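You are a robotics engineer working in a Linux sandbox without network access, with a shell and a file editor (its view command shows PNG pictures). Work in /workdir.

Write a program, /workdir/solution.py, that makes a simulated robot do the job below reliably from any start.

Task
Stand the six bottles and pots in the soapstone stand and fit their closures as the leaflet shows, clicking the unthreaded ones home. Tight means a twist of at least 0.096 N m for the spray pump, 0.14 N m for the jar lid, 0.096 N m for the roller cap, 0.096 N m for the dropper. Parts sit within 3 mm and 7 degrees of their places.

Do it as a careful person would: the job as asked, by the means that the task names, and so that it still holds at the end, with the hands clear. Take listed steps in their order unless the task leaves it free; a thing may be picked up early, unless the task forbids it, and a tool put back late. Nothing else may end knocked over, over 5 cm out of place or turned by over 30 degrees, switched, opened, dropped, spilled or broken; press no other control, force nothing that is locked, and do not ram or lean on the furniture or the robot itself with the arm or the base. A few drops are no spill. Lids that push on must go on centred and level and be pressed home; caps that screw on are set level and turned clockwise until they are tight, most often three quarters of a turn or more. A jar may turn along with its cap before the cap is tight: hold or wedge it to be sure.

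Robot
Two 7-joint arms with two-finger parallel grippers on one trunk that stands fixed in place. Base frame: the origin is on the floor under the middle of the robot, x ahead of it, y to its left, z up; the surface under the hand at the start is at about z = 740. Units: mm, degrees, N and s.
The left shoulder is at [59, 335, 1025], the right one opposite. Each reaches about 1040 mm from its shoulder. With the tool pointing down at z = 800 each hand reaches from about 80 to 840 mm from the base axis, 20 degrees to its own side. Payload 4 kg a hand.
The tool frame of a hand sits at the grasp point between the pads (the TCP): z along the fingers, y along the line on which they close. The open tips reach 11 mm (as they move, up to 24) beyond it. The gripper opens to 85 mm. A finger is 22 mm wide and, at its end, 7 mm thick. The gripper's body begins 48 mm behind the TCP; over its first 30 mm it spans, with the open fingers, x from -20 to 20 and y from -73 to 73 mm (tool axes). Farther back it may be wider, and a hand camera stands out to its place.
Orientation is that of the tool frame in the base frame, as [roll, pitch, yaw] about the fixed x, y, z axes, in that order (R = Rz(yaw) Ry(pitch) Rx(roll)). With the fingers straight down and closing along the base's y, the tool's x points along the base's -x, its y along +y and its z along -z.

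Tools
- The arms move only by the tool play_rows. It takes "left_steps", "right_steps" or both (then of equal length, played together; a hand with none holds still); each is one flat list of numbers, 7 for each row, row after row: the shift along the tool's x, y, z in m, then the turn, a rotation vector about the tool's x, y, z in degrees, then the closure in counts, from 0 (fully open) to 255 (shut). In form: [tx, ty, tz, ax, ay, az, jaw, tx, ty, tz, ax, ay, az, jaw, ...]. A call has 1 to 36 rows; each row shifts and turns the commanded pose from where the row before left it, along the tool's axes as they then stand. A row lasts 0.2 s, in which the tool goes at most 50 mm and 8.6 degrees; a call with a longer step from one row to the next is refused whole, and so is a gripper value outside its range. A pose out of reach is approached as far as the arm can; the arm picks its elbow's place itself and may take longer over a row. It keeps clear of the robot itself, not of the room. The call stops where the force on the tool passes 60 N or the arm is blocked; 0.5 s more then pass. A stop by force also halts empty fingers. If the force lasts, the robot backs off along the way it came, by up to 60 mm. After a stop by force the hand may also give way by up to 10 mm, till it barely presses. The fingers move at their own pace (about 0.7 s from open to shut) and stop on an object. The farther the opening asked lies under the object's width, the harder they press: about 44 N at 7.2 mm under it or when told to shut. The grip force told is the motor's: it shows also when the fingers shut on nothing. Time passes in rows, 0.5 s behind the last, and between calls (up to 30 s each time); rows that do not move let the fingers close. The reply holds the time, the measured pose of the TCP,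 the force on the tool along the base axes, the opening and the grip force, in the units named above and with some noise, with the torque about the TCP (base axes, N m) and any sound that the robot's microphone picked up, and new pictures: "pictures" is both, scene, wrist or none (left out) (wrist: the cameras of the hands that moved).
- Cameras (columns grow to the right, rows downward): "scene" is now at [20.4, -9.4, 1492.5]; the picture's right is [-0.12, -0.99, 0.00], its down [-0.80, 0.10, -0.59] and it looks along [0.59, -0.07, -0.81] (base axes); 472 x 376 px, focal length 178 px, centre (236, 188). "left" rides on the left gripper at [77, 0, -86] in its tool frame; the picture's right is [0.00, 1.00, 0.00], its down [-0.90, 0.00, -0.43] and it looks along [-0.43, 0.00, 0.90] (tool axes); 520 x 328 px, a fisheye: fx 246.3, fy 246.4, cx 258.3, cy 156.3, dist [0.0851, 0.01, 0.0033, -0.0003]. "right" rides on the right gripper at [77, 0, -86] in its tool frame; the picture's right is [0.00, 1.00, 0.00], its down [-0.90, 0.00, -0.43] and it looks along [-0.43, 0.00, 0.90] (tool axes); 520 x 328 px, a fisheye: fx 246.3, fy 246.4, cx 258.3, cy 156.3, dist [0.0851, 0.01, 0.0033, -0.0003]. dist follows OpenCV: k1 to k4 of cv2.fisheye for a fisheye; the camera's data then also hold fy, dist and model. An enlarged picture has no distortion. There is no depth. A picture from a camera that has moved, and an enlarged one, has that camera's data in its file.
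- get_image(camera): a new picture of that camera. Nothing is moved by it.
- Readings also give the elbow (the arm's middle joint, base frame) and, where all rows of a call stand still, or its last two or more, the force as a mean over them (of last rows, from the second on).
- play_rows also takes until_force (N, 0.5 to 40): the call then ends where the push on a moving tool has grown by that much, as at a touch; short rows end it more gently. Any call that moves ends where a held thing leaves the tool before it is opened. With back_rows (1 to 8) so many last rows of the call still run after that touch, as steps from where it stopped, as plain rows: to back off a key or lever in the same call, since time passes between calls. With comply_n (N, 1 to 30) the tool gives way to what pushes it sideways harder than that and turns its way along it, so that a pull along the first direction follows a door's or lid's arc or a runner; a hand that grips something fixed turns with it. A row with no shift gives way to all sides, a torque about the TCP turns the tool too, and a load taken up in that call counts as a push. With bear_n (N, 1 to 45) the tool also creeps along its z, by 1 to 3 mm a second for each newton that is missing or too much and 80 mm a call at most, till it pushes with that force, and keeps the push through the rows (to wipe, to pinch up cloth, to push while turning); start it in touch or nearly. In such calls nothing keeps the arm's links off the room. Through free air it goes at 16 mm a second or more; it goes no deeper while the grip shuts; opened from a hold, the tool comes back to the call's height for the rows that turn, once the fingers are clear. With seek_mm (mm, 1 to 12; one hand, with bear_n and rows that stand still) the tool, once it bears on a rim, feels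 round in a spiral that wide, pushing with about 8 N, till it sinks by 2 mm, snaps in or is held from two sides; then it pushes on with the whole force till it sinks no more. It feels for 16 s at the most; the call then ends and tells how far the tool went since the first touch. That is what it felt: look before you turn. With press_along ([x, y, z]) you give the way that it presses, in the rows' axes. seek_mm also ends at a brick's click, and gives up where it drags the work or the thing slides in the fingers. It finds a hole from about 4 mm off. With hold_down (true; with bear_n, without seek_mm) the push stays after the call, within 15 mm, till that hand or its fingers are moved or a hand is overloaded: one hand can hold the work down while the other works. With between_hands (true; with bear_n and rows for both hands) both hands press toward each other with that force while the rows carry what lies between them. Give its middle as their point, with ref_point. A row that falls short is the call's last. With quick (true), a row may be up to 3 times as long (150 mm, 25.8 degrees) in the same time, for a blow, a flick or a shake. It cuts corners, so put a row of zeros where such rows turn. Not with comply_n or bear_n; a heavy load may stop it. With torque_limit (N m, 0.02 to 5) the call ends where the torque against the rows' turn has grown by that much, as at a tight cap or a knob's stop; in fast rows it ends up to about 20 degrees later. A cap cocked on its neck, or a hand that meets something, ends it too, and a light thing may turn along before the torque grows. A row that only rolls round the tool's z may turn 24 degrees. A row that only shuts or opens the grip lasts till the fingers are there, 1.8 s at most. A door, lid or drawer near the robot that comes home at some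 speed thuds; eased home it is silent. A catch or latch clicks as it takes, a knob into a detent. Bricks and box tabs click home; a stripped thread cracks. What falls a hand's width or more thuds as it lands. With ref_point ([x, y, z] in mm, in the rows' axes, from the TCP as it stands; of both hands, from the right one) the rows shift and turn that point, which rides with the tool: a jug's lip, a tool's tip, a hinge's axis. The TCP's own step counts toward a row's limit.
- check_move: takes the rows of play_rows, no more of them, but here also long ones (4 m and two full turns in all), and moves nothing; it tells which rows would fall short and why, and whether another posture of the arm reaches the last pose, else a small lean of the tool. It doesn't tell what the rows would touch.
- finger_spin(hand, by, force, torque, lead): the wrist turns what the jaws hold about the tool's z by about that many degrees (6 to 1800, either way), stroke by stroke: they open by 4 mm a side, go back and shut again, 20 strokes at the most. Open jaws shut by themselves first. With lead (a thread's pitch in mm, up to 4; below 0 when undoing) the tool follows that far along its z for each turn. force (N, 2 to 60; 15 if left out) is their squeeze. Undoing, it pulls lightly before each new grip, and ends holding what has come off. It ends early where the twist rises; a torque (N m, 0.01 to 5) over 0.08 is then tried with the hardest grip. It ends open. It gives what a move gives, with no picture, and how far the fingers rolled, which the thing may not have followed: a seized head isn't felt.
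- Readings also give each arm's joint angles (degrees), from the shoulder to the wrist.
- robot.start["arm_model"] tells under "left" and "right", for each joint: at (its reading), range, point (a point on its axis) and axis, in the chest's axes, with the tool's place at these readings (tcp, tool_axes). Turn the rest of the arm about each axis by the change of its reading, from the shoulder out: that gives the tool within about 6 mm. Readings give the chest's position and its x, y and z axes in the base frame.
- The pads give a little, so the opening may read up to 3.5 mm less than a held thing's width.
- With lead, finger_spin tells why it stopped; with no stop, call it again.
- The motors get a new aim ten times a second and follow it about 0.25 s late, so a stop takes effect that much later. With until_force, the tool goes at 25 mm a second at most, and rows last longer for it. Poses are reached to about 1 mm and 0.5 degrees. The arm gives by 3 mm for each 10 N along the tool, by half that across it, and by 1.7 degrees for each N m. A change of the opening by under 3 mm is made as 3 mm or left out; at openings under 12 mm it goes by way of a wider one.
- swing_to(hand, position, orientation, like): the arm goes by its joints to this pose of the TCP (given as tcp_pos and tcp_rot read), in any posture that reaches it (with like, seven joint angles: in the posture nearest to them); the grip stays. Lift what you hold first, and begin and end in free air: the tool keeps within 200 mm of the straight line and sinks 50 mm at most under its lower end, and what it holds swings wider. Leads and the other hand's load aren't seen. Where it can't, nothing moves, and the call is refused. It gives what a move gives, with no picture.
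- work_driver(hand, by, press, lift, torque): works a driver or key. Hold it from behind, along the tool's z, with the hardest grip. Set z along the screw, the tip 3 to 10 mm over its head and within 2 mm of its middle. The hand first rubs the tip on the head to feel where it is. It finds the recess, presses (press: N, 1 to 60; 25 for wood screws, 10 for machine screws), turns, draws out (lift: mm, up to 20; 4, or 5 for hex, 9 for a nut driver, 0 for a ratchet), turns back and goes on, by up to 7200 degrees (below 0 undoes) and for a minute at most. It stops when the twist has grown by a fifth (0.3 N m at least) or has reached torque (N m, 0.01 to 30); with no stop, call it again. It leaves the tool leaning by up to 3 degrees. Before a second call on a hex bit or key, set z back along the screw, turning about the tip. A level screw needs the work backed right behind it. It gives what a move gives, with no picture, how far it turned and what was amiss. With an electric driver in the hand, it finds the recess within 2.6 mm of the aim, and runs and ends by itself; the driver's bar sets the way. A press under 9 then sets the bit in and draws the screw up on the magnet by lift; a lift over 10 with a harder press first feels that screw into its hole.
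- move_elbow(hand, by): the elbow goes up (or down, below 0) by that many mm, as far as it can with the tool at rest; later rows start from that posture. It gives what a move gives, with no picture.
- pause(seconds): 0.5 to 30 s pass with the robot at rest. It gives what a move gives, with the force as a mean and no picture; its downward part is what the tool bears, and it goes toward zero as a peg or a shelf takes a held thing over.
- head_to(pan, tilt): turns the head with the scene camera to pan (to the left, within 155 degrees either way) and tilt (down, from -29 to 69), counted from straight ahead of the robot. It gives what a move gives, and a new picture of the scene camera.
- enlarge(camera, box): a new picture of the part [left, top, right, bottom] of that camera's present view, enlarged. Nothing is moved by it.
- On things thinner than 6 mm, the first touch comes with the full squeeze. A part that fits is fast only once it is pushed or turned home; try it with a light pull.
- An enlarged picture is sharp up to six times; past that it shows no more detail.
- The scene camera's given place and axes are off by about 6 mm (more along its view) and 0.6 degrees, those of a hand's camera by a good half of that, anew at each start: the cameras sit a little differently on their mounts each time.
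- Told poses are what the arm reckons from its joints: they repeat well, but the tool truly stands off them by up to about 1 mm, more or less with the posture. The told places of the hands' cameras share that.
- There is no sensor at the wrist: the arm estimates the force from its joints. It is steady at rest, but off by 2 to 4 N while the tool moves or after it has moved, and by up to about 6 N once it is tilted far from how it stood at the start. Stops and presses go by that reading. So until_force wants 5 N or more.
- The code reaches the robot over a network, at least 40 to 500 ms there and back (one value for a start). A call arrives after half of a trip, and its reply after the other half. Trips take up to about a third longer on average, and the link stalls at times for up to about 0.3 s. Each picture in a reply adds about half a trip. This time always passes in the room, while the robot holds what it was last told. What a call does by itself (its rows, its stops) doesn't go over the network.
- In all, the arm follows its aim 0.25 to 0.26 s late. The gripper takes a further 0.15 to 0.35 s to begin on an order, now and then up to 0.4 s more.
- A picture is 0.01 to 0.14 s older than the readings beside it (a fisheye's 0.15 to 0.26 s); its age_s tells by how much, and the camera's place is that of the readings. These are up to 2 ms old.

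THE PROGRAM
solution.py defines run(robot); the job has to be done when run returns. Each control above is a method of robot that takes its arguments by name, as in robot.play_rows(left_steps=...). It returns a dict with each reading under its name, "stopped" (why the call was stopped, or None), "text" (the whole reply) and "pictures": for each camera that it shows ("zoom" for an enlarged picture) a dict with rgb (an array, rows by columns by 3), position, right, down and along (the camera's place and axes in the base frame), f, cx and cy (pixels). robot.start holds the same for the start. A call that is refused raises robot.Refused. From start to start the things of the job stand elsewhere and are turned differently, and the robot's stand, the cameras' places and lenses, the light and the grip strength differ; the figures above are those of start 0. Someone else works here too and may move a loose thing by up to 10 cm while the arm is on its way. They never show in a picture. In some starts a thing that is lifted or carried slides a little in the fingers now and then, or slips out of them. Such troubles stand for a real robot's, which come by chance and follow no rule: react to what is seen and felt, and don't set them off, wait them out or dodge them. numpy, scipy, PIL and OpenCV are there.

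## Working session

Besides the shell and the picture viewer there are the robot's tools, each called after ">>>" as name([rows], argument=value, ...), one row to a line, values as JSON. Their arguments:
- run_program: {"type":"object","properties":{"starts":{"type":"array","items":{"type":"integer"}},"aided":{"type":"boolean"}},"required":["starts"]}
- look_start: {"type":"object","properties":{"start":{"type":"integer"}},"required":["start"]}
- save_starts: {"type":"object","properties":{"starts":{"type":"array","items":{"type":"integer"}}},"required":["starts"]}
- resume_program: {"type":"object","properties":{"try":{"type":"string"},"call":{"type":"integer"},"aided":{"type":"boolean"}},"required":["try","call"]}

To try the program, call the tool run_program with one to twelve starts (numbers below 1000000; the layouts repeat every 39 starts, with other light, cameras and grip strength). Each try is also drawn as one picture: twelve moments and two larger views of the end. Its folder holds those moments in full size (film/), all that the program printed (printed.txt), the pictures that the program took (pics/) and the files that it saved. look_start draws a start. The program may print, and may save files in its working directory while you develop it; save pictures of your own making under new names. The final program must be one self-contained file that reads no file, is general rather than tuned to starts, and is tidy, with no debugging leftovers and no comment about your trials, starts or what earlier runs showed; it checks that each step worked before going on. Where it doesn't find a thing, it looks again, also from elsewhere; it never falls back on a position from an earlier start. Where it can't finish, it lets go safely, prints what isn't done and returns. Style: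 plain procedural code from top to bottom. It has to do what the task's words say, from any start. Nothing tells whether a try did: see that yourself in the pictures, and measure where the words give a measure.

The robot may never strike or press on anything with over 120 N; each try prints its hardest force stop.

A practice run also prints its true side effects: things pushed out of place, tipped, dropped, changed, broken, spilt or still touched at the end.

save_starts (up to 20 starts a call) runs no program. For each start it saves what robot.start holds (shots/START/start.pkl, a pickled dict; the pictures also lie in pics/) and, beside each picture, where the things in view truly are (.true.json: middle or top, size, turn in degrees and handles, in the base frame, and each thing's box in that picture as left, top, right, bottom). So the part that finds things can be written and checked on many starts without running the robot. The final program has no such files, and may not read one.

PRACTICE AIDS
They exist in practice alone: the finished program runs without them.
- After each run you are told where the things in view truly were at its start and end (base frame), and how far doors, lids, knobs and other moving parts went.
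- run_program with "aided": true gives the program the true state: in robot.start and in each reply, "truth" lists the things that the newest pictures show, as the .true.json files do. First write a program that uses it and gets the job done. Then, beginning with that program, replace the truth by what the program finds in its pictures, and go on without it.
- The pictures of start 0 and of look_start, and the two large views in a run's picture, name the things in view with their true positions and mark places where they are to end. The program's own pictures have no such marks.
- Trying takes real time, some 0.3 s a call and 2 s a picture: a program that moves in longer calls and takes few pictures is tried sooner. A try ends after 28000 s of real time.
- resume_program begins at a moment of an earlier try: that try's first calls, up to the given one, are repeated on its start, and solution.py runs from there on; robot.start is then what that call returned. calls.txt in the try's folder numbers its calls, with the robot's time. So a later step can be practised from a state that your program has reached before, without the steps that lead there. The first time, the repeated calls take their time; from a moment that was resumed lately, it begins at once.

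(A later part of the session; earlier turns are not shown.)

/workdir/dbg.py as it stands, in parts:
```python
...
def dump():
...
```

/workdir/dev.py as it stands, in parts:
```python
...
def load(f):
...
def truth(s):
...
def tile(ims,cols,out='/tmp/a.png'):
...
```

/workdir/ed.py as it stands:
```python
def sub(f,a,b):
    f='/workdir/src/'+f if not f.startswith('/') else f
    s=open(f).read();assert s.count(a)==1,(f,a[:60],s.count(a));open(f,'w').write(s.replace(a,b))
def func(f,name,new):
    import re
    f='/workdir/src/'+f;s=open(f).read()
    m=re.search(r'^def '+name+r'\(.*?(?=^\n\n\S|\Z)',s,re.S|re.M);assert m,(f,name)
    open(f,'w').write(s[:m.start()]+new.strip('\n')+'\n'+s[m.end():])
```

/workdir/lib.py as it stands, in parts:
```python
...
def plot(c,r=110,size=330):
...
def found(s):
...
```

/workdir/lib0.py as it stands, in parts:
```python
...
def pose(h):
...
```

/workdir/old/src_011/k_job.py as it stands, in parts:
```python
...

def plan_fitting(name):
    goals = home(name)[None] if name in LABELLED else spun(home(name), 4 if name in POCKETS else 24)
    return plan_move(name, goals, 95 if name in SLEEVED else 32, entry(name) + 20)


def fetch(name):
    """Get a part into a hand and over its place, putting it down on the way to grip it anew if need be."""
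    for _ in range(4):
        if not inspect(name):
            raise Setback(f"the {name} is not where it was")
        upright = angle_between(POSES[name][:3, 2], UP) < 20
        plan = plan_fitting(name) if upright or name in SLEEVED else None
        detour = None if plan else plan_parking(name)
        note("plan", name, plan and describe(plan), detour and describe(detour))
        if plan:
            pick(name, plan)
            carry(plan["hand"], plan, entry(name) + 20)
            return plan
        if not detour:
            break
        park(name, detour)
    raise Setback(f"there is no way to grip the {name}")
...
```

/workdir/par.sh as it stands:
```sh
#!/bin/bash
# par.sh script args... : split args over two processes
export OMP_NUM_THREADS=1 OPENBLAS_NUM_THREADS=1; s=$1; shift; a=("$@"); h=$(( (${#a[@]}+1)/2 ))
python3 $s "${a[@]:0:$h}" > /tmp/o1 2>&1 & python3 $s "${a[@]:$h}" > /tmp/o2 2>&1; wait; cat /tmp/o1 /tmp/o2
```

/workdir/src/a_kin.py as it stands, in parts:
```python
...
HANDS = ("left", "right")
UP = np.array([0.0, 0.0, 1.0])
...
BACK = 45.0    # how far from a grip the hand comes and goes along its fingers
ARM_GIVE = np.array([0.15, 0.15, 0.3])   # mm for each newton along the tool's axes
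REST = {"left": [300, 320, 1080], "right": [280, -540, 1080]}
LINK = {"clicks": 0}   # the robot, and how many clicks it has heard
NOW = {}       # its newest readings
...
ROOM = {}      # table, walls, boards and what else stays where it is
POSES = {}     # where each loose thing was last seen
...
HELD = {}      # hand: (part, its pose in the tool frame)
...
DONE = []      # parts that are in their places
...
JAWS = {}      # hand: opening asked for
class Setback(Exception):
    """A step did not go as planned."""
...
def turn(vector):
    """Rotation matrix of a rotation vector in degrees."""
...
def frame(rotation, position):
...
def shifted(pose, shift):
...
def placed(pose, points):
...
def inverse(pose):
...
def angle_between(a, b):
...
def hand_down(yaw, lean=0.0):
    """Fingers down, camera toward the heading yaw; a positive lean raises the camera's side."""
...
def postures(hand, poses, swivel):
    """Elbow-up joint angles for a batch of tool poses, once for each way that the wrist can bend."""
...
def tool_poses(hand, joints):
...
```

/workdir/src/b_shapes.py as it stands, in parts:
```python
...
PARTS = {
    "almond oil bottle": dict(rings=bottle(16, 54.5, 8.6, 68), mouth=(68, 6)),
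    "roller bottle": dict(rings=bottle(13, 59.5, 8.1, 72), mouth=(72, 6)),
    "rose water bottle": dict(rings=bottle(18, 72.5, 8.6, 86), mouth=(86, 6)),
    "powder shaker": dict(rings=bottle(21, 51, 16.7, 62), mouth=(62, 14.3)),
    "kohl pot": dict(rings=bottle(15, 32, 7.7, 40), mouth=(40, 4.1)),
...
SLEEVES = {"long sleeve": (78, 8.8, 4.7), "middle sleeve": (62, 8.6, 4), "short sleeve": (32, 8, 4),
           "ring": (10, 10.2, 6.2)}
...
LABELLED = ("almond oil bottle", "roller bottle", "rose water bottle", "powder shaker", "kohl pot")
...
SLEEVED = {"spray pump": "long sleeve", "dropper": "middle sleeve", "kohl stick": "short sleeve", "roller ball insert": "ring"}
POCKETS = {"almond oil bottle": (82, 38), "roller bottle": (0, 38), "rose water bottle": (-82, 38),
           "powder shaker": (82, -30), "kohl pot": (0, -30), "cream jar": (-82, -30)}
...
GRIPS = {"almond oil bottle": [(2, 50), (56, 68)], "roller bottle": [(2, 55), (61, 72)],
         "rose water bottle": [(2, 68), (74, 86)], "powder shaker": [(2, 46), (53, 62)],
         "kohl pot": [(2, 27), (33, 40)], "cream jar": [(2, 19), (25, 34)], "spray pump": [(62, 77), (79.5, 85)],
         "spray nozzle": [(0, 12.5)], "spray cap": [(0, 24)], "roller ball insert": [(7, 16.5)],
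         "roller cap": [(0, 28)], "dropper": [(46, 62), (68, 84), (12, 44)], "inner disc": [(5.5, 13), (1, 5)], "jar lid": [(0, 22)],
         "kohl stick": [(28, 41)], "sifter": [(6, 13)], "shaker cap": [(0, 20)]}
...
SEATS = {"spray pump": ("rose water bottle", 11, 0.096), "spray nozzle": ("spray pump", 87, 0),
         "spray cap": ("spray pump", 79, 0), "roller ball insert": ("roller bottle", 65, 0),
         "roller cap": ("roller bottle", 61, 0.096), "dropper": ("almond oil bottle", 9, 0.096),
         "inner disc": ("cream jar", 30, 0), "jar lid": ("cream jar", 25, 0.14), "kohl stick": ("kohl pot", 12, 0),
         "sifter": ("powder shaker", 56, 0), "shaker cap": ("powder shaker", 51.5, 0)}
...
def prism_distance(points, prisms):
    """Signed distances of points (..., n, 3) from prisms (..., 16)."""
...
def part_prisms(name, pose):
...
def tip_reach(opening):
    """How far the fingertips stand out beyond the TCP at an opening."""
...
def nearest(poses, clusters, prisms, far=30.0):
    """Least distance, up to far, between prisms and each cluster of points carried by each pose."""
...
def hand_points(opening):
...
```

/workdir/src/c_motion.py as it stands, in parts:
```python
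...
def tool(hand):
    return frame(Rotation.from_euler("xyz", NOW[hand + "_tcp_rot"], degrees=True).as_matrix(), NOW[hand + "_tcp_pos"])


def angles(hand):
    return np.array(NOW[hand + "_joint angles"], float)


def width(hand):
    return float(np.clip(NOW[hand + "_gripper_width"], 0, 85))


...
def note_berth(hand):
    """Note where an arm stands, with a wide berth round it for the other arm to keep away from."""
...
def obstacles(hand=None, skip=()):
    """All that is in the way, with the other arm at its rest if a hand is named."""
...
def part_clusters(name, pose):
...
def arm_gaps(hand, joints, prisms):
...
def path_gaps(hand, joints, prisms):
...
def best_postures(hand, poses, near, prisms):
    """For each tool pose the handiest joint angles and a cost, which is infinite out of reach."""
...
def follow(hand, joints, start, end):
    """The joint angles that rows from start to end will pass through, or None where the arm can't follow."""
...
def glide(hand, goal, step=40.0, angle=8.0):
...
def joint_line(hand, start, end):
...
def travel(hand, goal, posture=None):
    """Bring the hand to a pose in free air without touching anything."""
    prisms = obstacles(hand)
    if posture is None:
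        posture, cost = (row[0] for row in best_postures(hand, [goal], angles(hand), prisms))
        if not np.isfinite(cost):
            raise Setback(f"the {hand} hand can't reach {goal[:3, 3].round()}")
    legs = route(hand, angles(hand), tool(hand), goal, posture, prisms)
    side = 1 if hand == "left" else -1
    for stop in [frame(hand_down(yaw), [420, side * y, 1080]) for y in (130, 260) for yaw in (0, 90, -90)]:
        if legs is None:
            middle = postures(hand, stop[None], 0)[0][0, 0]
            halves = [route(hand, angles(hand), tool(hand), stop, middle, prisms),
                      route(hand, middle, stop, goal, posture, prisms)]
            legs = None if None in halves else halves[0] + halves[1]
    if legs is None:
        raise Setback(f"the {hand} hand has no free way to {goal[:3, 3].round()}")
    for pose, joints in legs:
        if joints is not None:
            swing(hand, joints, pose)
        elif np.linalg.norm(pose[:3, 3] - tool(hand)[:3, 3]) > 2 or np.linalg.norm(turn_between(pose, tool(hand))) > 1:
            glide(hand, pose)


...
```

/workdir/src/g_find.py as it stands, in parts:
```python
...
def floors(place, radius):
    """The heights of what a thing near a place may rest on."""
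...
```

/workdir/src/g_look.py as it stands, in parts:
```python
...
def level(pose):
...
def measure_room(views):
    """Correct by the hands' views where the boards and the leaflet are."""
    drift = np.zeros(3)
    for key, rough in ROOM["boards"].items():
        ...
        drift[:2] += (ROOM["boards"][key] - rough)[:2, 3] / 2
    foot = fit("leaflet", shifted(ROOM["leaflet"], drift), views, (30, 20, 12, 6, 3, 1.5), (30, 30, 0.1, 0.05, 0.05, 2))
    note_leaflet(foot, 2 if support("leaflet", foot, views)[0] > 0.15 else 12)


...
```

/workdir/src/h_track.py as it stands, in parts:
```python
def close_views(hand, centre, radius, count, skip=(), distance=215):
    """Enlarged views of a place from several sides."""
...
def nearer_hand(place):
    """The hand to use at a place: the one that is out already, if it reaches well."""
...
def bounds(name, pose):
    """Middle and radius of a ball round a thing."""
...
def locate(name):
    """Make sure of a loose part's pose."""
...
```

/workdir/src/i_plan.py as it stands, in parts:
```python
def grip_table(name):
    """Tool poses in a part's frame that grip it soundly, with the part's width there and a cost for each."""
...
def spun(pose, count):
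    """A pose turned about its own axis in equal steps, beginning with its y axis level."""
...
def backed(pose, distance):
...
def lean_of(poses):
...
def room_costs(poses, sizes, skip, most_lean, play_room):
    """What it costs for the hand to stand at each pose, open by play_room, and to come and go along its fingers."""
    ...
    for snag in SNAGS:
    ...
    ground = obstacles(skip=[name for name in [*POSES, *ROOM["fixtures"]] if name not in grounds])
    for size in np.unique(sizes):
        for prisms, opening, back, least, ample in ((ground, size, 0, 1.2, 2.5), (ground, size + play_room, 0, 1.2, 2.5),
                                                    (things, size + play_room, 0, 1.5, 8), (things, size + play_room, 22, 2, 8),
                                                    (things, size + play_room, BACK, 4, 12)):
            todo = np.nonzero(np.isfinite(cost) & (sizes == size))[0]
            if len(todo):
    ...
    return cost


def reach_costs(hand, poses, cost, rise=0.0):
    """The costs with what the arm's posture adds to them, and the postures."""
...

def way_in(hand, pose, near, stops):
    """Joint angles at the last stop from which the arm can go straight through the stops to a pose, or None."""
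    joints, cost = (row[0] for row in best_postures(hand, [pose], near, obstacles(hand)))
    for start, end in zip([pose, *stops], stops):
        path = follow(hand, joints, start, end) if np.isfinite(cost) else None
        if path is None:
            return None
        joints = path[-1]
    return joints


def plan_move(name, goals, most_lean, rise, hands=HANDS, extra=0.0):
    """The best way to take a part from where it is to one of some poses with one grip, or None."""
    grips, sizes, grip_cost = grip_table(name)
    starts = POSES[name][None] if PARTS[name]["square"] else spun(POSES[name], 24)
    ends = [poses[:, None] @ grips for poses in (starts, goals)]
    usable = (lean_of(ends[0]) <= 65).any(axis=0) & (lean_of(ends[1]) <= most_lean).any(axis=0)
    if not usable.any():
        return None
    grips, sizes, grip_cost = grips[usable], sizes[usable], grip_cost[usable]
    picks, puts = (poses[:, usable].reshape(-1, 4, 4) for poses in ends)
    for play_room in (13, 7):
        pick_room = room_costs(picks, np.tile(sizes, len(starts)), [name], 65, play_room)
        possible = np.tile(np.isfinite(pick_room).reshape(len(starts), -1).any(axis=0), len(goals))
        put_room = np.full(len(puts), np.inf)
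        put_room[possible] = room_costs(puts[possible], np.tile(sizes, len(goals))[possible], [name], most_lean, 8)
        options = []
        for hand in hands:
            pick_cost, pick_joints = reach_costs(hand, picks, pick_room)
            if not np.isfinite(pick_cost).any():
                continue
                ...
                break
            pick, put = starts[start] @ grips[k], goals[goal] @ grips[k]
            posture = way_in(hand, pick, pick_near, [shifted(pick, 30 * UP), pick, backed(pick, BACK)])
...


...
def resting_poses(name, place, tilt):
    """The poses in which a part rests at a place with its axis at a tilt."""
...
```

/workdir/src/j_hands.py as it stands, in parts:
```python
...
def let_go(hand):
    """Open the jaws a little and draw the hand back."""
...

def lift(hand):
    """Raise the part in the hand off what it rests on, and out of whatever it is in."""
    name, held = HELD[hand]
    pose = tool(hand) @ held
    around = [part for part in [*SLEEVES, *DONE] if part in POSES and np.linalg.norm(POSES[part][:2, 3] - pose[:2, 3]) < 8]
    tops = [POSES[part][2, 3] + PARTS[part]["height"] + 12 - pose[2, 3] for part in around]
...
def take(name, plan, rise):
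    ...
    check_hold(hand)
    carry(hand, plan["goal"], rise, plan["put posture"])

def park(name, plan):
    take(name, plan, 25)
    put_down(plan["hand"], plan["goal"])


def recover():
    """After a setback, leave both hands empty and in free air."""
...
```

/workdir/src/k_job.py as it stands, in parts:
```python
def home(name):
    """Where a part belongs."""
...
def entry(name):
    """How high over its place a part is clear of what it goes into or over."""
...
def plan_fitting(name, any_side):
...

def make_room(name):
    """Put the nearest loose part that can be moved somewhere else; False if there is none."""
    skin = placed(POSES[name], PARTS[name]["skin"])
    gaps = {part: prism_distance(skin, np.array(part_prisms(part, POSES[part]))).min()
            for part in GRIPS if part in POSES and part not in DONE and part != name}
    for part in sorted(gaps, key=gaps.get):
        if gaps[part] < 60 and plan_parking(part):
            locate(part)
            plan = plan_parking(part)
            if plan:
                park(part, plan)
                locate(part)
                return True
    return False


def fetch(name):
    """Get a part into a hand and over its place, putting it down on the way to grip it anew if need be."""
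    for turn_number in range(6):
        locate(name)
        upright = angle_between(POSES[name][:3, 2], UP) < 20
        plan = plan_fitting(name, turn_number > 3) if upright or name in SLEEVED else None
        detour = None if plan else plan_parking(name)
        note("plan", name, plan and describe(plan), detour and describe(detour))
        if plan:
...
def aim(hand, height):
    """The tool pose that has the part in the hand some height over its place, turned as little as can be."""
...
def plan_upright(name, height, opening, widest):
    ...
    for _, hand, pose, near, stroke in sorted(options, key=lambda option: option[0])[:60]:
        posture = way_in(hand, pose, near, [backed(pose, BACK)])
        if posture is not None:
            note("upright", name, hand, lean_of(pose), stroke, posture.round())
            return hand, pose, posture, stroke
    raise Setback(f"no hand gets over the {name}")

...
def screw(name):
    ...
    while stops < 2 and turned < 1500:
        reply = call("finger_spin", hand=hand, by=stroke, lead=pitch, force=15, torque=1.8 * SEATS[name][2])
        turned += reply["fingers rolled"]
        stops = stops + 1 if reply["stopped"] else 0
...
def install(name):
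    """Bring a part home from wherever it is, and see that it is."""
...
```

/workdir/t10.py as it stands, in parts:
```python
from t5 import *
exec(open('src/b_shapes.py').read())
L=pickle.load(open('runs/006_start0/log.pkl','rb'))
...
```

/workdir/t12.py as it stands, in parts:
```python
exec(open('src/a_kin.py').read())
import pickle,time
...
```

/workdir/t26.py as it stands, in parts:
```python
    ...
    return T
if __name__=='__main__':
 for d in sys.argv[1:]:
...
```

```bash
cd /workdir && python3 - <<'E'
exec(open('ed.py').read())
func('i_plan.py','free_places','''
def free_places(name, count):
    """Flat places with much room round them, where a hand works well."""
    grid = np.stack(np.meshgrid(*[np.arange(low + 90, high - 90, 15) for low, high in zip(ROOM["low"], ROOM["high"])]),
                    axis=-1).reshape(-1, 2)
    levels = [floors(place, PARTS[name]["extent"] + 12) for place in grid]
    points = np.array([[*place, level[0]] for place, level in zip(grid, levels) if len(level) == 1])
    gaps = prism_distance(points + 14 * UP, obstacles(skip=[name, "table", *ROOM["boards"]])).min(axis=0)
    worth = (np.minimum(gaps - PARTS[name]["extent"], 60) - 0.05 * np.linalg.norm(points - POSES[name][:3, 3], axis=1)
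             - 0.3 * np.maximum(np.abs(points[:, 0] - 500) - 110, 0) - 0.5 * np.maximum(np.abs(points[:, 1] + 30) - 380, 0))
    places = []
    for _ in range(count):
        places.append(points[worth.argmax()])
        worth[np.linalg.norm(points - places[-1], axis=1) < 90] = -np.inf
    return places
''')
func('i_plan.py','plan_parking','''
def plan_standing(name):
    """A move that leaves a part upright in the open, or None."""
    for place in free_places(name, 4) if name not in SLEEVED else ():
        plan = plan_move(name, resting_poses(name, place, 0), 60, 25)
        if plan:
            return plan
    return None


def plan_laying(name):
    """A move that leaves a part lying in the open with its top toward the robot, where it can be raised; or None."""
    here, tilt = POSES[name], min(PARTS[name]["rests"], key=lambda rest: abs(rest - 90))
    for place in free_places(name, 5):
        goals = resting_poses(name, place, tilt)
        goals = goals[goals[:, 0, 2] < 0.1]
        plan = plan_move(name, goals, 60, 25, extra=3 * goals[:, 0, 2])
        if plan:
            POSES[name] = plan["goal"]
            onward = plan_standing(name) or plan_move(name, spun(frame(np.eye(3), place + 60 * UP), 24), 70, 25)
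            POSES[name] = here
            if onward:
                return plan
    return None


def plan_parking(name):
    return plan_standing(name) or plan_laying(name)
''')
E
cat > fake.py <<'E'
exec(open('lib.py').read())
OUT=[];T={'swings':0}
def note(*a):
    if a[0] in('plan',): OUT.append(' | '.join(str(x) for x in a[2:] if x))
def checkpoint(*a): pass
def extra_text(): return ''
def describe(p):
    g=p['grip'];return f"{p['hand'][0]} c{p['cost']:.0f} w{p['size']:.0f} pl{p['play']} {lean_of(p['start']@g):.0f}>{lean_of(p['goal']@g):.0f} z{(g[:3,3]+g[:3,2]*tip_reach(p['size']))[2]:.0f}"
def put(hand,pose,j):
    NOW[hand+'_tcp_pos']=pose[:3,3].copy();NOW[hand+'_tcp_rot']=Rotation.from_matrix(pose[:3,:3]).as_euler('xyz',True);NOW[hand+'_joint angles']=np.array(j)
def play(hand,rows,**o):
    p=tool(hand);j=angles(hand)
    for r in rows:
        q=p@frame(turn(r[3:]),r[:3])
        if np.abs(r).max()>1e-6:
            path=follow(hand,j,p,q)
            if path is None: raise Setback(f'FAKE: {hand} cannot follow at {q[:3,3].round()} {j.round()}')
            j=path[-1]
        p=q
    put(hand,p,j)
    if hand not in HELD or JAWS[hand]>width(hand): NOW[hand+'_gripper_width']=JAWS[hand]
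    NOW['stopped']=None
    if 'bear_n' in o: LINK['clicks']+=1
    return NOW
def swing(hand,j,goal): put(hand,goal,j);T['swings']+=1
def settle(): pass
def photograph(*a): return {}
def fit(name,pose,*a): return pose
def merit(*a): return .8
def support(*a): return 1,1
def is_empty(h): return False
def check_hold(h,also=None): return {}
def squeeze(h,size): JAWS[h]=size-3.5;NOW[h+'_gripper_width']=size
def inspect(name):
    c,r=bounds(name,POSES[name]);close_views(nearer_hand(c),c,r+12,4,[name]);return .8
def put_down(hand,goal):
    glide(hand,goal@inverse(HELD[hand][1]));let_go(hand)
def lower(hand,name):
    glide(hand,aim(hand,entry(name)+5));glide(hand,aim(hand,5 if SEATS.get(name,(0,0,0))[2] else 0))
def call(control,**a):
    assert control=='finger_spin';POSES[CUR]=frame(POSES[CUR][:3,:3],home(CUR)[:3,3]);return {'fingers rolled':120,'stopped':'x','strokes':1}
def setup(s):
    found(s);ROOM['berths']={};JAWS.update(left=85,right=85)
    for h in HANDS:
        g=frame(hand_down(0,-10),REST[h]);put(h,g,postures(h,g[None],0)[0][0,0]);NOW[h+'_gripper_width']=85;note_berth(h)
def job(s,verbose=False):
    global CUR
    setup(s);t=time.time();res=[];T['swings']=0
    for name in [*POCKETS,*SEATS]:
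        CUR=name;OUT.clear();bad=False
        for k in range(3 if name in POSES else 0):
            try: install(name);break
            except Setback as e:
                OUT.append(f'!! {e}');bad=True
                pickle.dump(dict(POSES=POSES,NOW=NOW,HELD=HELD,DONE=DONE,ROOM=ROOM),open(f'/tmp/fail_{s}_{name[:8]}_{k}.pkl','wb'))
                try: recover()
                except Setback as e: OUT.append(f'!!! {e}');HELD.clear()
        if name not in DONE: bad=True;POSES[name]=home(name);DONE.append(name)
        if bad or verbose or len(OUT)>2: res.append(f'   {name[:13]}: '+' ; '.join(OUT)[:330])
    print(f'== {s} {time.time()-t:.0f}s swings {T["swings"]}');[print(r) for r in res];sys.stdout.flush()
if __name__=='__main__' and sys.argv[0]=='fake.py':
    for s in sys.argv[1:]: job(int(s))
E
time ./par.sh fake.py 0 3 21 27 33 1 4 7
```

```text
/workdir/src/c_motion.py:214: UserWarning: Gimbal lock detected. Setting third angle to zero since it is not possible to uniquely determine all angles.
  swing(hand, joints, pose)
/workdir/src/c_motion.py:134: UserWarning: Gimbal lock detected. Setting third angle to zero since it is not possible to uniquely determine all angles.
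  check_arrival(hand, goal, play(hand, rows_between(tool(hand), goal, step, angle)))
/workdir/src/c_motion.py:149: UserWarning: Gimbal lock detected. Setting third angle to zero since it is not possible to uniquely determine all angles.
  return play(hand, [np.zeros(6)])
== 0 335s swings 107
   roller bottle: r c10 w26 pl13 50>40 z23 ; !! the right hand has no free way to [370. 207. 795.] ; r c10 w26 pl13 50>40 z23 ; !! the right hand has no free way to [370. 207. 795.] ; r c10 w26 pl13 50>40 z23 ; !! the right hand has no free way to [370. 207. 795.]
   rose water bo: l c-0 w36 pl13 20>20 z39 ; l c-2 w36 pl13 0>0 z40 ; l c-3 w36 pl13 0>0 z40 ; l c-3 w36 pl13 0>0 z40 ; l c-3 w36 pl13 0>0 z40 ; l c-3 w36 pl13 0>0 z40 ; !! there is no way to grip the rose water bottle ; l c-3 w36 pl13 0>0 z40 ; l c-1 w36 pl13 0>0 z40 ; l c-1 w36 pl13 0>0 z40 ; l c-1 w36 pl13 0>0 z40 ; l c-1 w36 pl13 0>0 z40 ; l 
== 3 51s swings 105
   roller ball i: l c14 w17 pl13 40>60 z10 ; !! the left hand has no free way to [530. 216. 812.] ; l c14 w17 pl13 40>60 z10 ; !! the left hand has no free way to [530. 216. 812.] ; l c14 w17 pl13 40>60 z10 ; !! the left hand has no free way to [530. 216. 812.]
   roller cap: 
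   inner disc: l c3 w12 pl13 9>10 z6 ; l c3 w12 pl13 0>0 z6 ; l c3 w12 pl13 10>10 z6 ; l c3 w12 pl13 10>10 z6 ; l c3 w12 pl13 0>0 z6 ; l c3 w12 pl13 10>10 z6 ; !! there is no way to grip the inner disc ; l c3 w12 pl13 0>0 z6 ; l c3 w12 pl13 0>0 z6 ; l c3 w12 pl13 10>10 z6 ; l c3 w12 pl13 0>0 z6 ; l c3 w12 pl13 10>10 z6 ; l c3 w12 pl13 0>0 z6 ;
== 21 23s swings 72
   spray pump:  ; !! there is no way to grip the spray pump ;  ; !! there is no way to grip the spray pump ;  ; !! there is no way to grip the spray pump
   roller cap: 
   kohl stick:  ; !! there is no way to grip the kohl stick ;  ; !! there is no way to grip the kohl stick ;  ; !! there is no way to grip the kohl stick
== 27 27s swings 103
   kohl pot: r c0 w30 pl13 20>20 z13 ; r c6 w30 pl13 40>50 z10 ; r c3 w30 pl13 0>0 z16
== 33 48s swings 109
   rose water bo: l c1 w36 pl13 20>20 z65 ; l c8 w36 pl13 40>50 z21 ; l c1 w36 pl13 0>0 z25
   kohl pot: r c-0 w30 pl13 20>20 z17 ; r c5 w30 pl13 50>40 z9 ; r c3 w30 pl13 0>0 z16
   spray pump: l c9 w26 pl13 25>40 z76 ; !! the left hand has no free way to [821. 220. 817.] ; l c9 w26 pl13 25>40 z76 ; !! the left hand has no free way to [821. 220. 817.] ; l c9 w26 pl13 25>40 z76 ; l c11 w26 pl13 30>60 z75
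   spray nozzle:  ; !! there is no way to grip the spray nozzle ;  ; !! there is no way to grip the spray nozzle ;  ; !! there is no way to grip the spray nozzle
   roller ball i: r c15 w17 pl13 60>40 z7 ; !! the right hand has no free way to [430. 342. 786.] ; r c15 w17 pl13 60>40 z7 ; !! the right hand has no free way to [430. 342. 786.] ; r c15 w17 pl13 60>40 z7 ; !! the right hand has no free way to [430. 342. 786.]
   dropper: 
== 1 32s swings 92
   rose water bo: 
   spray pump: l c13 w26 pl13 15>75 z76 ; !! the left hand has no free way to [710. 322. 822.] ; l c13 w26 pl13 15>75 z76 ; !! the left hand has no free way to [710. 322. 822.] ; l c13 w26 pl13 15>75 z76 ; !! the left hand has no free way to [710. 322. 822.]
== 4 32s swings 95
   rose water bo: l c-0 w36 pl13 20>20 z47 ; l c7 w36 pl13 40>50 z29 ; l c1 w36 pl13 0>0 z25
   spray nozzle:  ; !! there is no way to grip the spray nozzle ;  ; !! there is no way to grip the spray nozzle ;  ; !! there is no way to grip the spray nozzle
== 7 34s swings 103
   rose water bo: l c0 w36 pl13 20>20 z39 ; l c8 w36 pl13 40>50 z29 ; r c1 w36 pl13 0>0 z25
real	7m17.586s
user	9m18.444s
sys	0m9.040s
```

```bash
cd /workdir && sed -i 's/^exec(open(.lib.py.).read())/import warnings;warnings.filterwarnings("ignore");exec(open("lib.py").read())/' fake.py && cat >> fake.py <<'E'
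def fail(s,name,k=0):
    setup(s);D=pickle.load(open(f'/tmp/fail_{s}_{name[:8]}_{k}.pkl','rb'))
    for key,v in D.items():
        g=globals()[key];g.clear();g.extend(v) if key=='DONE' else g.update(v)
def why(name):
    grips,sizes,gc=grip_table(name);starts=POSES[name][None] if PARTS[name]['square'] else spun(POSES[name],24)
    picks=(starts[:,None]@grips).reshape(-1,4,4);sz=np.tile(sizes,len(starts))
    for pl in (13,7):
        r=room_costs(picks,sz,[name],65,pl);print(name,POSES[name][:3,3].round(),'axis',POSES[name][:3,2],'low',placed(POSES[name],PARTS[name]['skin'])[:,2].min().round(1),'pl',pl,'room',np.isfinite(r).sum(),[np.isfinite(reach_costs(h,picks,r)[0]).sum() for h in HANDS],np.unique(lean_of(picks[np.isfinite(r)]).round(-1)))
def whyroute(hand,goal,posture):
    prisms=obstacles(hand);j=angles(hand);start=tool(hand);ends=path_gaps(hand,np.array([j,posture]),prisms);print('ends',ends,j.round(),posture.round())
    for rise in (0,50,110,180,260):
        level=min(start[2,3],goal[2,3])+rise
        tops=[shifted(p,UP*max(0,level-p[2,3])) for p in (start,goal)]
        lifts=[follow(hand,*leg) for leg in zip((j,posture),(start,goal),tops)]
        print(' ',rise,[None if l is None else path_gaps(hand,l,prisms).min().round(1) for l in lifts],None if any(l is None for l in lifts) else path_gaps(hand,joint_line(hand,lifts[0][-1],lifts[1][-1]),prisms).min().round(1))
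E
cat > t47.py <<'E'
exec(open('fake.py').read())
ims=[]
for s,n in ((21,'spray pump'),(21,'kohl stick'),(4,'spray nozzle'),(33,'spray nozzle'),(0,'rose water bottle'),(3,'inner disc')):
    fail(s,n);why(n);ims.append(plot(placed(POSES[n],PARTS[n]['middle']),110,300))
tile(ims,3)
for s,n in ((3,'roller ball insert'),(1,'spray pump'),(33,'spray pump'),(33,'roller ball insert')):
    fail(s,n);print(s,n,list(HELD));p=plan_fitting(n,False) if not HELD else None
    if p: whyroute(p['hand'],backed(p['start']@p['grip'],BACK),p['posture'])
E
python3 t47.py
```

```text
spray pump [720. 338. 763.] axis [ 0.2  -0.98  0.  ] low 750.4 pl 13 room 0 [np.int64(0), np.int64(0)] []
spray pump [720. 338. 763.] axis [ 0.2  -0.98  0.  ] low 750.4 pl 7 room 0 [np.int64(0), np.int64(0)] []
kohl stick [ 706. -277.  757.] axis [-0.95 -0.3  -0.06] low 747.3 pl 13 room 0 [np.int64(0), np.int64(0)] []
kohl stick [ 706. -277.  757.] axis [-0.95 -0.3  -0.06] low 747.3 pl 7 room 0 [np.int64(0), np.int64(0)] []
spray nozzle [591. 362. 754.] axis [-0.07  0.1  -0.99] low 739.3 pl 13 room 101 [np.int64(77), np.int64(10)] [10. 20. 30. 40. 50. 60.]
spray nozzle [591. 362. 754.] axis [-0.07  0.1  -0.99] low 739.3 pl 7 room 102 [np.int64(78), np.int64(11)] [10. 20. 30. 40. 50. 60.]
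spray nozzle [725. 402. 754.] axis [ 0.  0. -1.] low 740.1 pl 13 room 112 [np.int64(68), np.int64(0)] [ 0. 30. 50.]
spray nozzle [725. 402. 754.] axis [ 0.  0. -1.] low 740.1 pl 7 room 129 [np.int64(79), np.int64(0)] [ 0. 30. 50.]
rose water bottle [423. 192. 758.] axis [-1.  0.  0.] low 740.0 pl 13 room 564 [np.int64(264), np.int64(74)] [ 0. 10. 20. 30. 40. 50. 60.]
rose water bottle [423. 192. 758.] axis [-1.  0.  0.] low 740.0 pl 7 room 564 [np.int64(264), np.int64(74)] [ 0. 10. 20. 30. 40. 50. 60.]
inner disc [611. 207. 750.] axis [0. 0. 1.] low 750.1 pl 13 room 578 [np.int64(526), np.int64(171)] [ 0. 10. 20. 30. 40. 50. 60.]
inner disc [611. 207. 750.] axis [0. 0. 1.] low 750.1 pl 7 room 578 [np.int64(526), np.int64(171)] [ 0. 10. 20. 30. 40. 50. 60.]
3 roller ball insert []
ends [30.    6.06] [12. 51.  9. 68. -8. 61. 57.] [ -9.  42.   2. 115. -75.  43. -35.]
  0 [np.float64(30.0), np.float64(6.1)] 6.1
  50 [np.float64(30.0), np.float64(6.0)] 6.0
  110 [np.float64(30.0), np.float64(6.0)] 6.0
  180 [np.float64(30.0), np.float64(6.0)] 6.0
  260 [np.float64(30.0), np.float64(6.0)] 6.0
1 spray pump []
ends [30.    4.94] [ -2.  45.   0.  74.   0.  61. -28.] [ -6.  63.   0.  46. -15.  77. -67.]
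  0 [np.float64(30.0), np.float64(4.9)] 4.9
  50 [np.float64(30.0), np.float64(4.9)] 4.9
  110 [np.float64(30.0), np.float64(4.9)] 4.9
  180 [np.float64(30.0), np.float64(4.9)] 4.9
  260 [np.float64(30.0), None] None
33 spray pump []
33 roller ball insert []
ends [30.   21.22] [-38.   5.   0.  96.   6.  87.  37.] [  44.   89.  -71.   81.  147.   84. -108.]
  0 [np.float64(30.0), np.float64(21.2)] -11.1
  50 [np.float64(30.0), np.float64(1.5)] -26.0
  110 [np.float64(30.0), np.float64(-44.5)] -58.9
  180 [np.float64(30.0), np.float64(-89.2)] -95.0
  260 [np.float64(30.0), np.float64(-137.8)] -137.8
```

View /tmp/a.png

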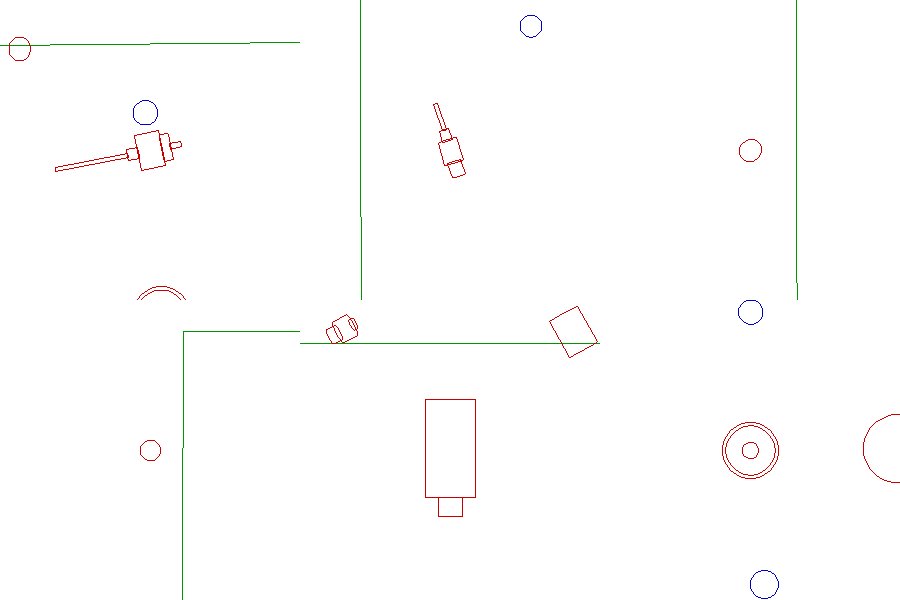

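```bash
cd /workdir && python3 - <<'E'
exec(open('lib.py').read())
for n in GRIPS:
    r=[(s,truth(s)[n]['tilt']) for s in range(39) if n in truth(s)]
    print(n[:12],len(r),np.round(PARTS[n]['rests']).tolist(),'| mid:',[(s,t) for s,t in r if 20<t<80],'| lying',sum(80<=t<=105 for s,t in r),'| over:',[(s,t) for s,t in r if t>105])
E
```

```text
almond oil b 39 [180.0, 0.0, 90.0] | mid: [] | lying 8 | over: []
roller bottl 39 [180.0, 0.0, 90.0] | mid: [] | lying 7 | over: []
rose water b 39 [180.0, 0.0, 90.0] | mid: [] | lying 11 | over: []
powder shake 39 [180.0, 0.0, 90.0] | mid: [(1, 71), (8, 45), (37, 68)] | lying 3 | over: []
kohl pot 39 [180.0, 0.0, 90.0] | mid: [(1, 22)] | lying 4 | over: []
cream jar 39 [180.0, 0.0, 90.0] | mid: [(0, 21), (17, 23), (33, 23), (34, 24)] | lying 0 | over: []
spray pump 39 [90.0] | mid: [] | lying 37 | over: [(33, 124)]
spray nozzle 39 [180.0, 0.0, 90.0] | mid: [] | lying 2 | over: [(4, 180), (29, 180), (33, 180)]
spray cap 38 [180.0, 0.0, 90.0] | mid: [] | lying 5 | over: []
roller ball  39 [100.0, 0.0, 63.0] | mid: [(16, 65)] | lying 38 | over: []
roller cap 39 [180.0, 0.0, 90.0] | mid: [] | lying 37 | over: [(22, 180)]
dropper 39 [180.0, 90.0] | mid: [] | lying 37 | over: [(6, 113), (9, 114)]
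inner disc 39 [180.0, 0.0] | mid: [(5, 27), (12, 32), (15, 37), (16, 33), (19, 32)] | lying 0 | over: []
jar lid 39 [180.0, 0.0, 90.0] | mid: [] | lying 0 | over: []
kohl stick 0 [90.0] | mid: [] | lying 0 | over: []
sifter 39 [180.0, 0.0, 90.0] | mid: [(1, 26), (3, 24), (6, 29), (10, 31), (15, 33), (17, 53), (22, 54), (24, 24)] | lying 0 | over: []
shaker cap 1 [180.0, 0.0, 90.0] | mid: [(13, 26)] | lying 0 | over: []
```

```bash
cd /workdir && python3 - <<'E'
exec(open('ed.py').read())
sub('a_kin.py','REST = {"left": [300, 320, 1080]','REST = {"left": [250, 325, 1190]')
sub('b_shapes.py','"spray pump": [(62, 77), (79.5, 85)]','"spray pump": [(62, 77), (79.5, 85), (15, 52)]')
func('c_motion.py','carried','''
def hand_clusters(opening, held=None):
    """Clusters of points on a hand and on what it holds, in the tool frame."""
    return np.concatenate([hand_points(opening), part_clusters(*held)]) if held else hand_points(opening)


def carried(hand):
    return hand_clusters(width(hand), HELD.get(hand))
''')
func('c_motion.py','path_gaps','''
def path_gaps(hand, joints, clusters, prisms):
    gaps = nearest(tool_poses(hand, joints), clusters, prisms).min(axis=1)
    return np.minimum(gaps, arm_gaps(hand, joints, prisms) - 8)
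''')
func('c_motion.py','route','''
def route(hand, start, goal, clusters, prisms):
    """Legs (pose, joint angles or None for a straight line) from one (pose, joint angles) to another, or None."""
    def gap(path):
        return -1.0 if path is None else path_gaps(hand, path, clusters, prisms).min()

    margins = [min(gap(joints[None]) - 1.5, 12) for _, joints in (start, goal)]
    straight = follow(hand, start[1], start[0], goal[0]) if np.abs(goal[1] - start[1]).max() < 60 else None
    if straight is not None and np.abs(straight[-1] - goal[1]).max() < 14 and gap(straight) > max(min(margins), 5):
        return [(goal[0], None)]
    for rise in (0, 50, 110, 180, 260):
        level = min(start[0][2, 3], goal[0][2, 3]) + rise
        tops = [shifted(pose, UP * max(0, level - pose[2, 3])) for pose, _ in (start, goal)]
        lifts = [follow(hand, joints, pose, top) for (pose, joints), top in zip((start, goal), tops)]
        if any(lift is None or gap(lift) < margin for lift, margin in zip(lifts, margins)):
            break
        if gap(joint_line(hand, lifts[0][-1], lifts[1][-1])) > 12:
            return [(tops[0], None), (tops[1], lifts[1][-1]), (goal[0], None)]
    return None


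def free_way(hand, start, goal, clusters, prisms):
    """A route that leads clear of everything, by way of a stop high up if need be; or None."""
    legs = route(hand, start, goal, clusters, prisms)
    side = 1 if hand == "left" else -1
    for pose in [frame(hand_down(yaw), [420, side * y, 1080]) for y in (130, 260) for yaw in (0, 90, -90)]:
        if legs is None:
            stop = pose, postures(hand, pose[None], 0)[0][0, 0]
            last = route(hand, stop, goal, clusters, prisms)
            first = last and route(hand, start, stop, clusters, prisms)
            legs = first and first + last
    return legs
''')
s=open('src/c_motion.py').read();a=s.index('    legs = route(hand, angles(hand), tool(hand), goal, posture, prisms)');b=s.index('    if legs is None:\n        raise Setback(f"the {hand} hand has no free way')
open('src/c_motion.py','w').write(s[:a]+'    legs = free_way(hand, (tool(hand), angles(hand)), (goal, posture), carried(hand), prisms)\n'+s[b:])
func('i_plan.py','way_in','''
def way_in(hand, pose, near, stops):
    """Joint angles at each of some stops that the arm can pass in straight lines from a pose on, or None."""
    joints, cost = (row[0] for row in best_postures(hand, [pose], near, obstacles(hand)))
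    passed = []
    for start, end in zip([pose, *stops], stops):
        path = follow(hand, joints, start, end) if np.isfinite(cost) else None
        if path is None:
            return None
        joints = path[-1]
        passed.append((end, joints))
    return passed


def checked(name, plan, pick_near, put_near, rise):
    """A plan with its postures, if the arm has a free way to the part and on with it to the goal; else None."""
    hand, pick, put = plan["hand"], plan["start"] @ plan["grip"], plan["goal"] @ plan["grip"]
    picking = way_in(hand, pick, pick_near, [shifted(pick, UP * lift_height(name, plan["start"])), pick, backed(pick, BACK)])
    putting = picking and way_in(hand, put, put_near, [backed(put, BACK), put, shifted(put, rise * UP)])
    if putting and free_way(hand, (tool(hand), angles(hand)), picking[-1], hand_clusters(plan["size"] + plan["play"]), obstacles(hand)) \\
            and free_way(hand, picking[0], putting[-1], hand_clusters(plan["size"], (name, inverse(plan["grip"]))), obstacles(hand, [name])):
        return dict(plan, posture=picking[-1][1], over=putting[-1][1])
    return None


def lift_height(name, pose):
    """How far a part has to rise to be off what it rests on and out of whatever it is in."""
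    around = [part for part in [*SLEEVES, *DONE] if part in POSES and np.linalg.norm(POSES[part][:2, 3] - pose[:2, 3]) < 8]
    return max([25] + [POSES[part][2, 3] + PARTS[part]["height"] + 12 - pose[2, 3] for part in around if pose[2, 2] > 0.9])
''')
s=open('src/i_plan.py').read();a=s.index('            pick, put = starts[start] @ grips[k]');b=s.index('    return None\n\n\ndef free_places')
open('src/i_plan.py','w').write(s[:a]+'''            plan = checked(name, {"cost": cost, "hand": hand, "grip": grips[k], "size": sizes[k], "play": play_room,
                                  "start": starts[start], "goal": goals[goal]}, pick_near, put_near, rise)
            if plan:
                return plan
'''+s[b:])
sub('j_hands.py','plan["put posture"]','plan["over"]')
func('j_hands.py','lift','''
def lift(hand):
    name, held = HELD[hand]
    glide(hand, shifted(tool(hand), UP * lift_height(name, tool(hand) @ held)), 10)
''')
sub('k_job.py','''        posture = way_in(hand, pose, near, [backed(pose, BACK)])
        if posture is not None:
            note("upright", name, hand, lean_of(pose), stroke, posture.round())
            return hand, pose, posture, stroke
''','''        stops = way_in(hand, pose, near, [backed(pose, BACK)])
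        if stops and free_way(hand, (tool(hand), angles(hand)), stops[0], hand_clusters(opening + 12), obstacles(hand)):
            note("upright", name, hand, lean_of(pose), stroke, stops[0][1].round())
            return hand, pose, stops[0][1], stroke
''')
# walls in the grip costs
sub('i_plan.py','''    for size in np.unique(sizes):
        for prisms, opening, back, least, ample in ((ground,''','''    walls = np.array([ROOM["fixtures"][name] for name in ("back wall", "left wall", "trunk")])
    for size in np.unique(sizes):
        for prisms, opening, back, least, ample in ((ground,''')
sub('i_plan.py','(things, size + play_room, BACK, 4, 12)):','(things, size + play_room, BACK, 4, 12), (walls, size + play_room, BACK, 15, 20)):')
s=open('src/i_plan.py').read();a=s.index('def plan_standing')
open('src/i_plan.py','w').write(s[:a]+'''def raising_costs(poses):
    """For each pose of a lying part, how awkward it is for either hand to come at it aslant from its top end."""
    headings = np.degrees(np.arctan2(poses[:, 1, 2], poses[:, 0, 2]))
    slants = np.array([frame(hand_down(heading, 45), pose[:3, 3]) for heading, pose in zip(headings, poses)])
    slants = np.r_[slants, slants @ frame(turn(UP * 180), [0, 0, 0])]
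    costs = [best_postures(hand, slants, angles(hand), obstacles(hand))[1] for hand in HANDS]
    return 2 * np.reshape(costs, (4, -1)).min(axis=0)


def parkings(name, lying):
    """Moves that leave a part in the open, upright or lying; a squat one may be let go aslant, to tip by itself."""
    shape = PARTS[name]
    tilt = min(shape["rests"], key=lambda rest: abs(rest - 90)) if lying else 0
    squat = 0.35 < shape["radius"] / shape["height"] < 0.7 and not shape["square"] and name not in SLEEVED
    if abs(tilt - 90) > 15 if lying else name in SLEEVED:
        return
    for slant, place in itertools.product((0, 20) if squat else (0,), free_places(name, 6)):
        goals, rests = resting_poses(name, place, tilt + slant), resting_poses(name, place, tilt)
        plan = plan_move(name, goals, 60, 25, extra=raising_costs(goals) if lying else 0)
        if plan:
            yield dict(plan, rest=max(rests, key=lambda pose: np.sum(pose[:3, :3] * plan["goal"][:3, :3])))
''')
func('k_job.py','plan_fitting','''
def plan_fitting(name):
    """The move that takes a part straight to its place, or None."""
    if name not in SLEEVED and angle_between(POSES[name][:3, 2], UP) > 20:
        return None
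    goals = home(name)[None] if name in LABELLED else spun(home(name), 4 if name in POCKETS else 24)
    return plan_move(name, goals, 95 if name in SLEEVED else 32, entry(name) + 20)


def plan_detour(name):
    """A move that leaves a part where it can be taken on from: to its place, or else to be stood up; or None."""
    here = POSES[name]
    for lying in (False, True):
        for plan in parkings(name, lying):
            POSES[name] = plan["rest"]
            onward = next(parkings(name, False), None) if lying and name not in SLEEVED else plan_fitting(name)
            POSES[name] = here
            if onward:
                return plan
    return None
''')
func('k_job.py','make_room','''
def make_room(name):
    """Put the nearest loose part that can be moved somewhere else; False if there is none."""
    skin = placed(POSES[name], PARTS[name]["skin"])
    gaps = {part: prism_distance(skin, np.array(part_prisms(part, POSES[part]))).min()
            for part in GRIPS if part in POSES and part not in DONE and part != name}
    for part in sorted(gaps, key=gaps.get):
        if gaps[part] < 60:
            locate(part)
            plan = next(itertools.chain(parkings(part, False), parkings(part, True)), None)
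            if plan:
                park(part, plan)
                locate(part)
                return True
    return False
''')
sub('k_job.py','''    for turn_number in range(6):
        locate(name)
        upright = angle_between(POSES[name][:3, 2], UP) < 20
        plan = plan_fitting(name, turn_number > 3) if upright or name in SLEEVED else None
        detour = None if plan else plan_parking(name)
''','''    for _ in range(6):
        locate(name)
        plan = plan_fitting(name)
        detour = None if plan else plan_detour(name)
''')
sub('j_hands.py','''    put_down(plan["hand"], plan["goal"])
''','''    put_down(plan["hand"], plan["goal"])
    POSES[name] = plan["rest"]
''')
sub('g_look.py','''    foot = fit("leaflet",''','''    for name in ("back wall", "left wall"):
        ROOM["fixtures"][name][9:12] += drift
    ROOM.update(low=ROOM["low"] + drift[:2], high=ROOM["high"] + drift[:2])
    foot = fit("leaflet",''')
sub('g_look.py','"""Correct by the hands\' views where the boards and the leaflet are."""','"""Correct by the hands\' views where the boards, the walls and the leaflet are."""')
sub('/workdir/fake.py','''    for h in HANDS:
        g=frame''','''    for n in GRIPS:
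        if n in POSES:
            G=np.array([ROOM['fixtures'][k] for k in('table',0,1)]);POSES[n]=shifted(POSES[n],UP*max(0,-prism_distance(placed(POSES[n],PARTS[n]['skin']),G).min()))
    for h in HANDS:
        g=frame''')
E
time timeout 570 ./par.sh fake.py 0 3 21 27 33 1 4 7
```

```text
== 0 123s swings 114
   roller bottle: l c5 w26 pl13 20>20 z38 ; r c12 w26 pl13 30>60 z12 ; r c2 w26 pl13 10>10 z18
   rose water bo: l c5 w36 pl13 20>20 z56 ; r c12 w17 pl13 60>30 z72 ; r c2 w36 pl13 10>10 z31
== 3 52s swings 101
   roller cap: 
   inner disc:  ; !! there is no way to grip the inner disc ;  ; !! there is no way to grip the inner disc ;  ; !! there is no way to grip the inner disc
== 21 26s swings 85
   roller cap: 
== 27 39s swings 100
   kohl pot: r c4 w30 pl13 20>20 z10 ; r c5 w30 pl13 50>40 z9 ; r c2 w30 pl13 0>0 z16
== 33 51s swings 113
   rose water bo: l c4 w36 pl13 20>20 z65 ; l c7 w36 pl13 50>40 z28 ; l c1 w36 pl13 0>0 z25
   kohl pot: r c3 w30 pl13 20>20 z17 ; r c5 w30 pl13 60>30 z8 ; r c2 w30 pl13 0>0 z16
   spray nozzle: l c8 w15 pl13 50>20 z3 ; l c10 w15 pl13 15>55 z11 ; l c6 w15 pl13 10>10 z7
   dropper: 
== 1 33s swings 98
   rose water bo: 
== 4 43s swings 100
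   rose water bo: l c3 w36 pl13 20>20 z47 ; r c7 w36 pl13 40>50 z21 ; r c2 w36 pl13 0>0 z25
   spray nozzle: l c9 w15 pl13 56>20 z3 ; l c11 w15 pl13 15>55 z11 ; l c4 w15 pl13 10>10 z7
== 7 34s swings 100
   rose water bo: l c4 w36 pl13 20>20 z39 ; r c9 w36 pl13 30>60 z30 ; r c1 w36 pl13 0>0 z25
real	4m1.168s
user	6m29.983s
sys	0m4.989s
```

```bash
cd /workdir && cat > t48.py <<'E'
exec(open('fake.py').read())
fail(3,'inner disc');n='inner disc';print(home(n)[:3,3],entry(n),POSES['stand'][:3,3],ROOM['leaflet'][:3,3])
grips,sizes,gc=grip_table(n);goals=spun(home(n),24);puts=(goals[:,None]@grips).reshape(-1,4,4);sz=np.tile(sizes,24)
r=room_costs(puts,sz,[n],32,8);print(np.isfinite(r).sum(),[np.isfinite(reach_costs(h,puts,r,entry(n)+20)[0]).sum() for h in HANDS])
print({k:placed(p,UP*PARTS[k]['height']).round().tolist() for k,p in POSES.items() if k in DONE})
E
python3 t48.py; timeout 540 ./par.sh fake.py 2 5 6 9 10 11 12 13 14 15 16 17 18 19 30
```

```text
[ 668.41 -198.21  780.56] 4.0 [ 660.98 -111.21  763.56] [ 786.31 -113.93  740.02]
76 [np.int64(0), np.int64(68)]
{'almond oil bottle': [646.0, -22.0, 819.0], 'roller bottle': [624.0, -101.0, 823.0], 'rose water bottle': [603.0, -180.0, 837.0], 'powder shaker': [711.0, -40.0, 813.0], 'kohl pot': [690.0, -119.0, 791.0], 'cream jar': [668.0, -198.0, 785.0], 'spray pump': [603.0, -180.0, 856.0], 'spray nozzle': [603.0, -180.0, 863.0], 'spray cap': [603.0, -180.0, 867.0], 'roller ball insert': [624.0, -101.0, 837.0], 'roller cap': [624.0, -101.0, 842.0], 'dropper': [646.0, -22.0, 850.0]}
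== 2 88s swings 96
   inner disc:  ;  ; !! there is no way to grip the inner disc ;  ; !! there is no way to grip the inner disc ;  ; !! there is no way to grip the inner disc
   shaker cap: 
== 5 58s swings 93
   inner disc:  ; !! there is no way to grip the inner disc ;  ; !! there is no way to grip the inner disc ;  ; !! there is no way to grip the inner disc
== 6 62s swings 117
   rose water bo: l c4 w36 pl13 20>20 z56 ; r c5 w36 pl13 50>40 z28 ; r c2 w36 pl13 10>10 z31
   inner disc:  ; !! there is no way to grip the inner disc ;  ; !! there is no way to grip the inner disc ;  ; !! there is no way to grip the inner disc
== 9 28s swings 93
== 10 50s swings 102
   kohl stick:  ; !! there is no way to grip the kohl stick ;  ; !! there is no way to grip the kohl stick ;  ; !! there is no way to grip the kohl stick
== 11 52s swings 111
   almond oil bo: r c2 w32 pl13 0>0 z25 ; r c5 w32 pl13 50>40 z21 ; r c1 w32 pl13 0>0 z18
   powder shaker: r c2 w42 pl13 0>0 z30 ; r c4 w42 pl13 60>30 z18 ; r c1 w42 pl13 0>0 z17
   kohl stick:  ; !! there is no way to grip the kohl stick ;  ; !! there is no way to grip the kohl stick ;  ; !! there is no way to grip the kohl stick
== 12 45s swings 95
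   inner disc:  ; !! there is no way to grip the inner disc ;  ; !! there is no way to grip the inner disc ;  ; !! there is no way to grip the inner disc
== 13 87s swings 118
   almond oil bo: r c4 w32 pl13 20>20 z34 ; r c6 w32 pl13 50>40 z21 ; r c1 w32 pl13 10>10 z22
   inner disc:  ;  ; !! there is no way to grip the inner disc ;  ; !! there is no way to grip the inner disc ;  ; !! there is no way to grip the inner disc
== 14 40s swings 90
   spray pump: 
== 15 66s swings 80
   roller ball i:  ; !! there is no way to grip the roller ball insert ;  ; !! there is no way to grip the roller ball insert ;  ; !! there is no way to grip the roller ball insert
   inner disc:  ; !! there is no way to grip the inner disc ;  ; !! there is no way to grip the inner disc ;  ; !! there is no way to grip the inner disc
== 16 65s swings 97
   almond oil bo: r c3 w32 pl13 20>20 z34 ; r c5 w32 pl13 40>50 z23 ; r c2 w32 pl13 0>0 z18
   spray nozzle: l c4 w15 pl13 0>0 z8 ; l c9 w15 pl13 15>55 z11 ; l c5 w15 pl13 10>10 z7
   inner disc:  ; !! there is no way to grip the inner disc ;  ; !! there is no way to grip the inner disc ;  ; !! there is no way to grip the inner disc
== 17 34s swings 87
   roller ball i:  ; !! there is no way to grip the roller ball insert ;  ; !! there is no way to grip the roller ball insert ;  ; !! there is no way to grip the roller ball insert
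== 18 42s swings 101
   rose water bo: l c2 w36 pl13 0>0 z40 ; r c7 w36 pl13 50>40 z28 ; l c2 w36 pl13 0>0 z25
   kohl stick:  ; !! there is no way to grip the kohl stick ;  ; !! there is no way to grip the kohl stick ;  ; !! there is no way to grip the kohl stick
== 19 55s swings 108
   inner disc:  ; !! there is no way to grip the inner disc ;  ; !! there is no way to grip the inner disc ;  ; !! there is no way to grip the inner disc
   shaker cap: 
== 30 31s swings 96
```

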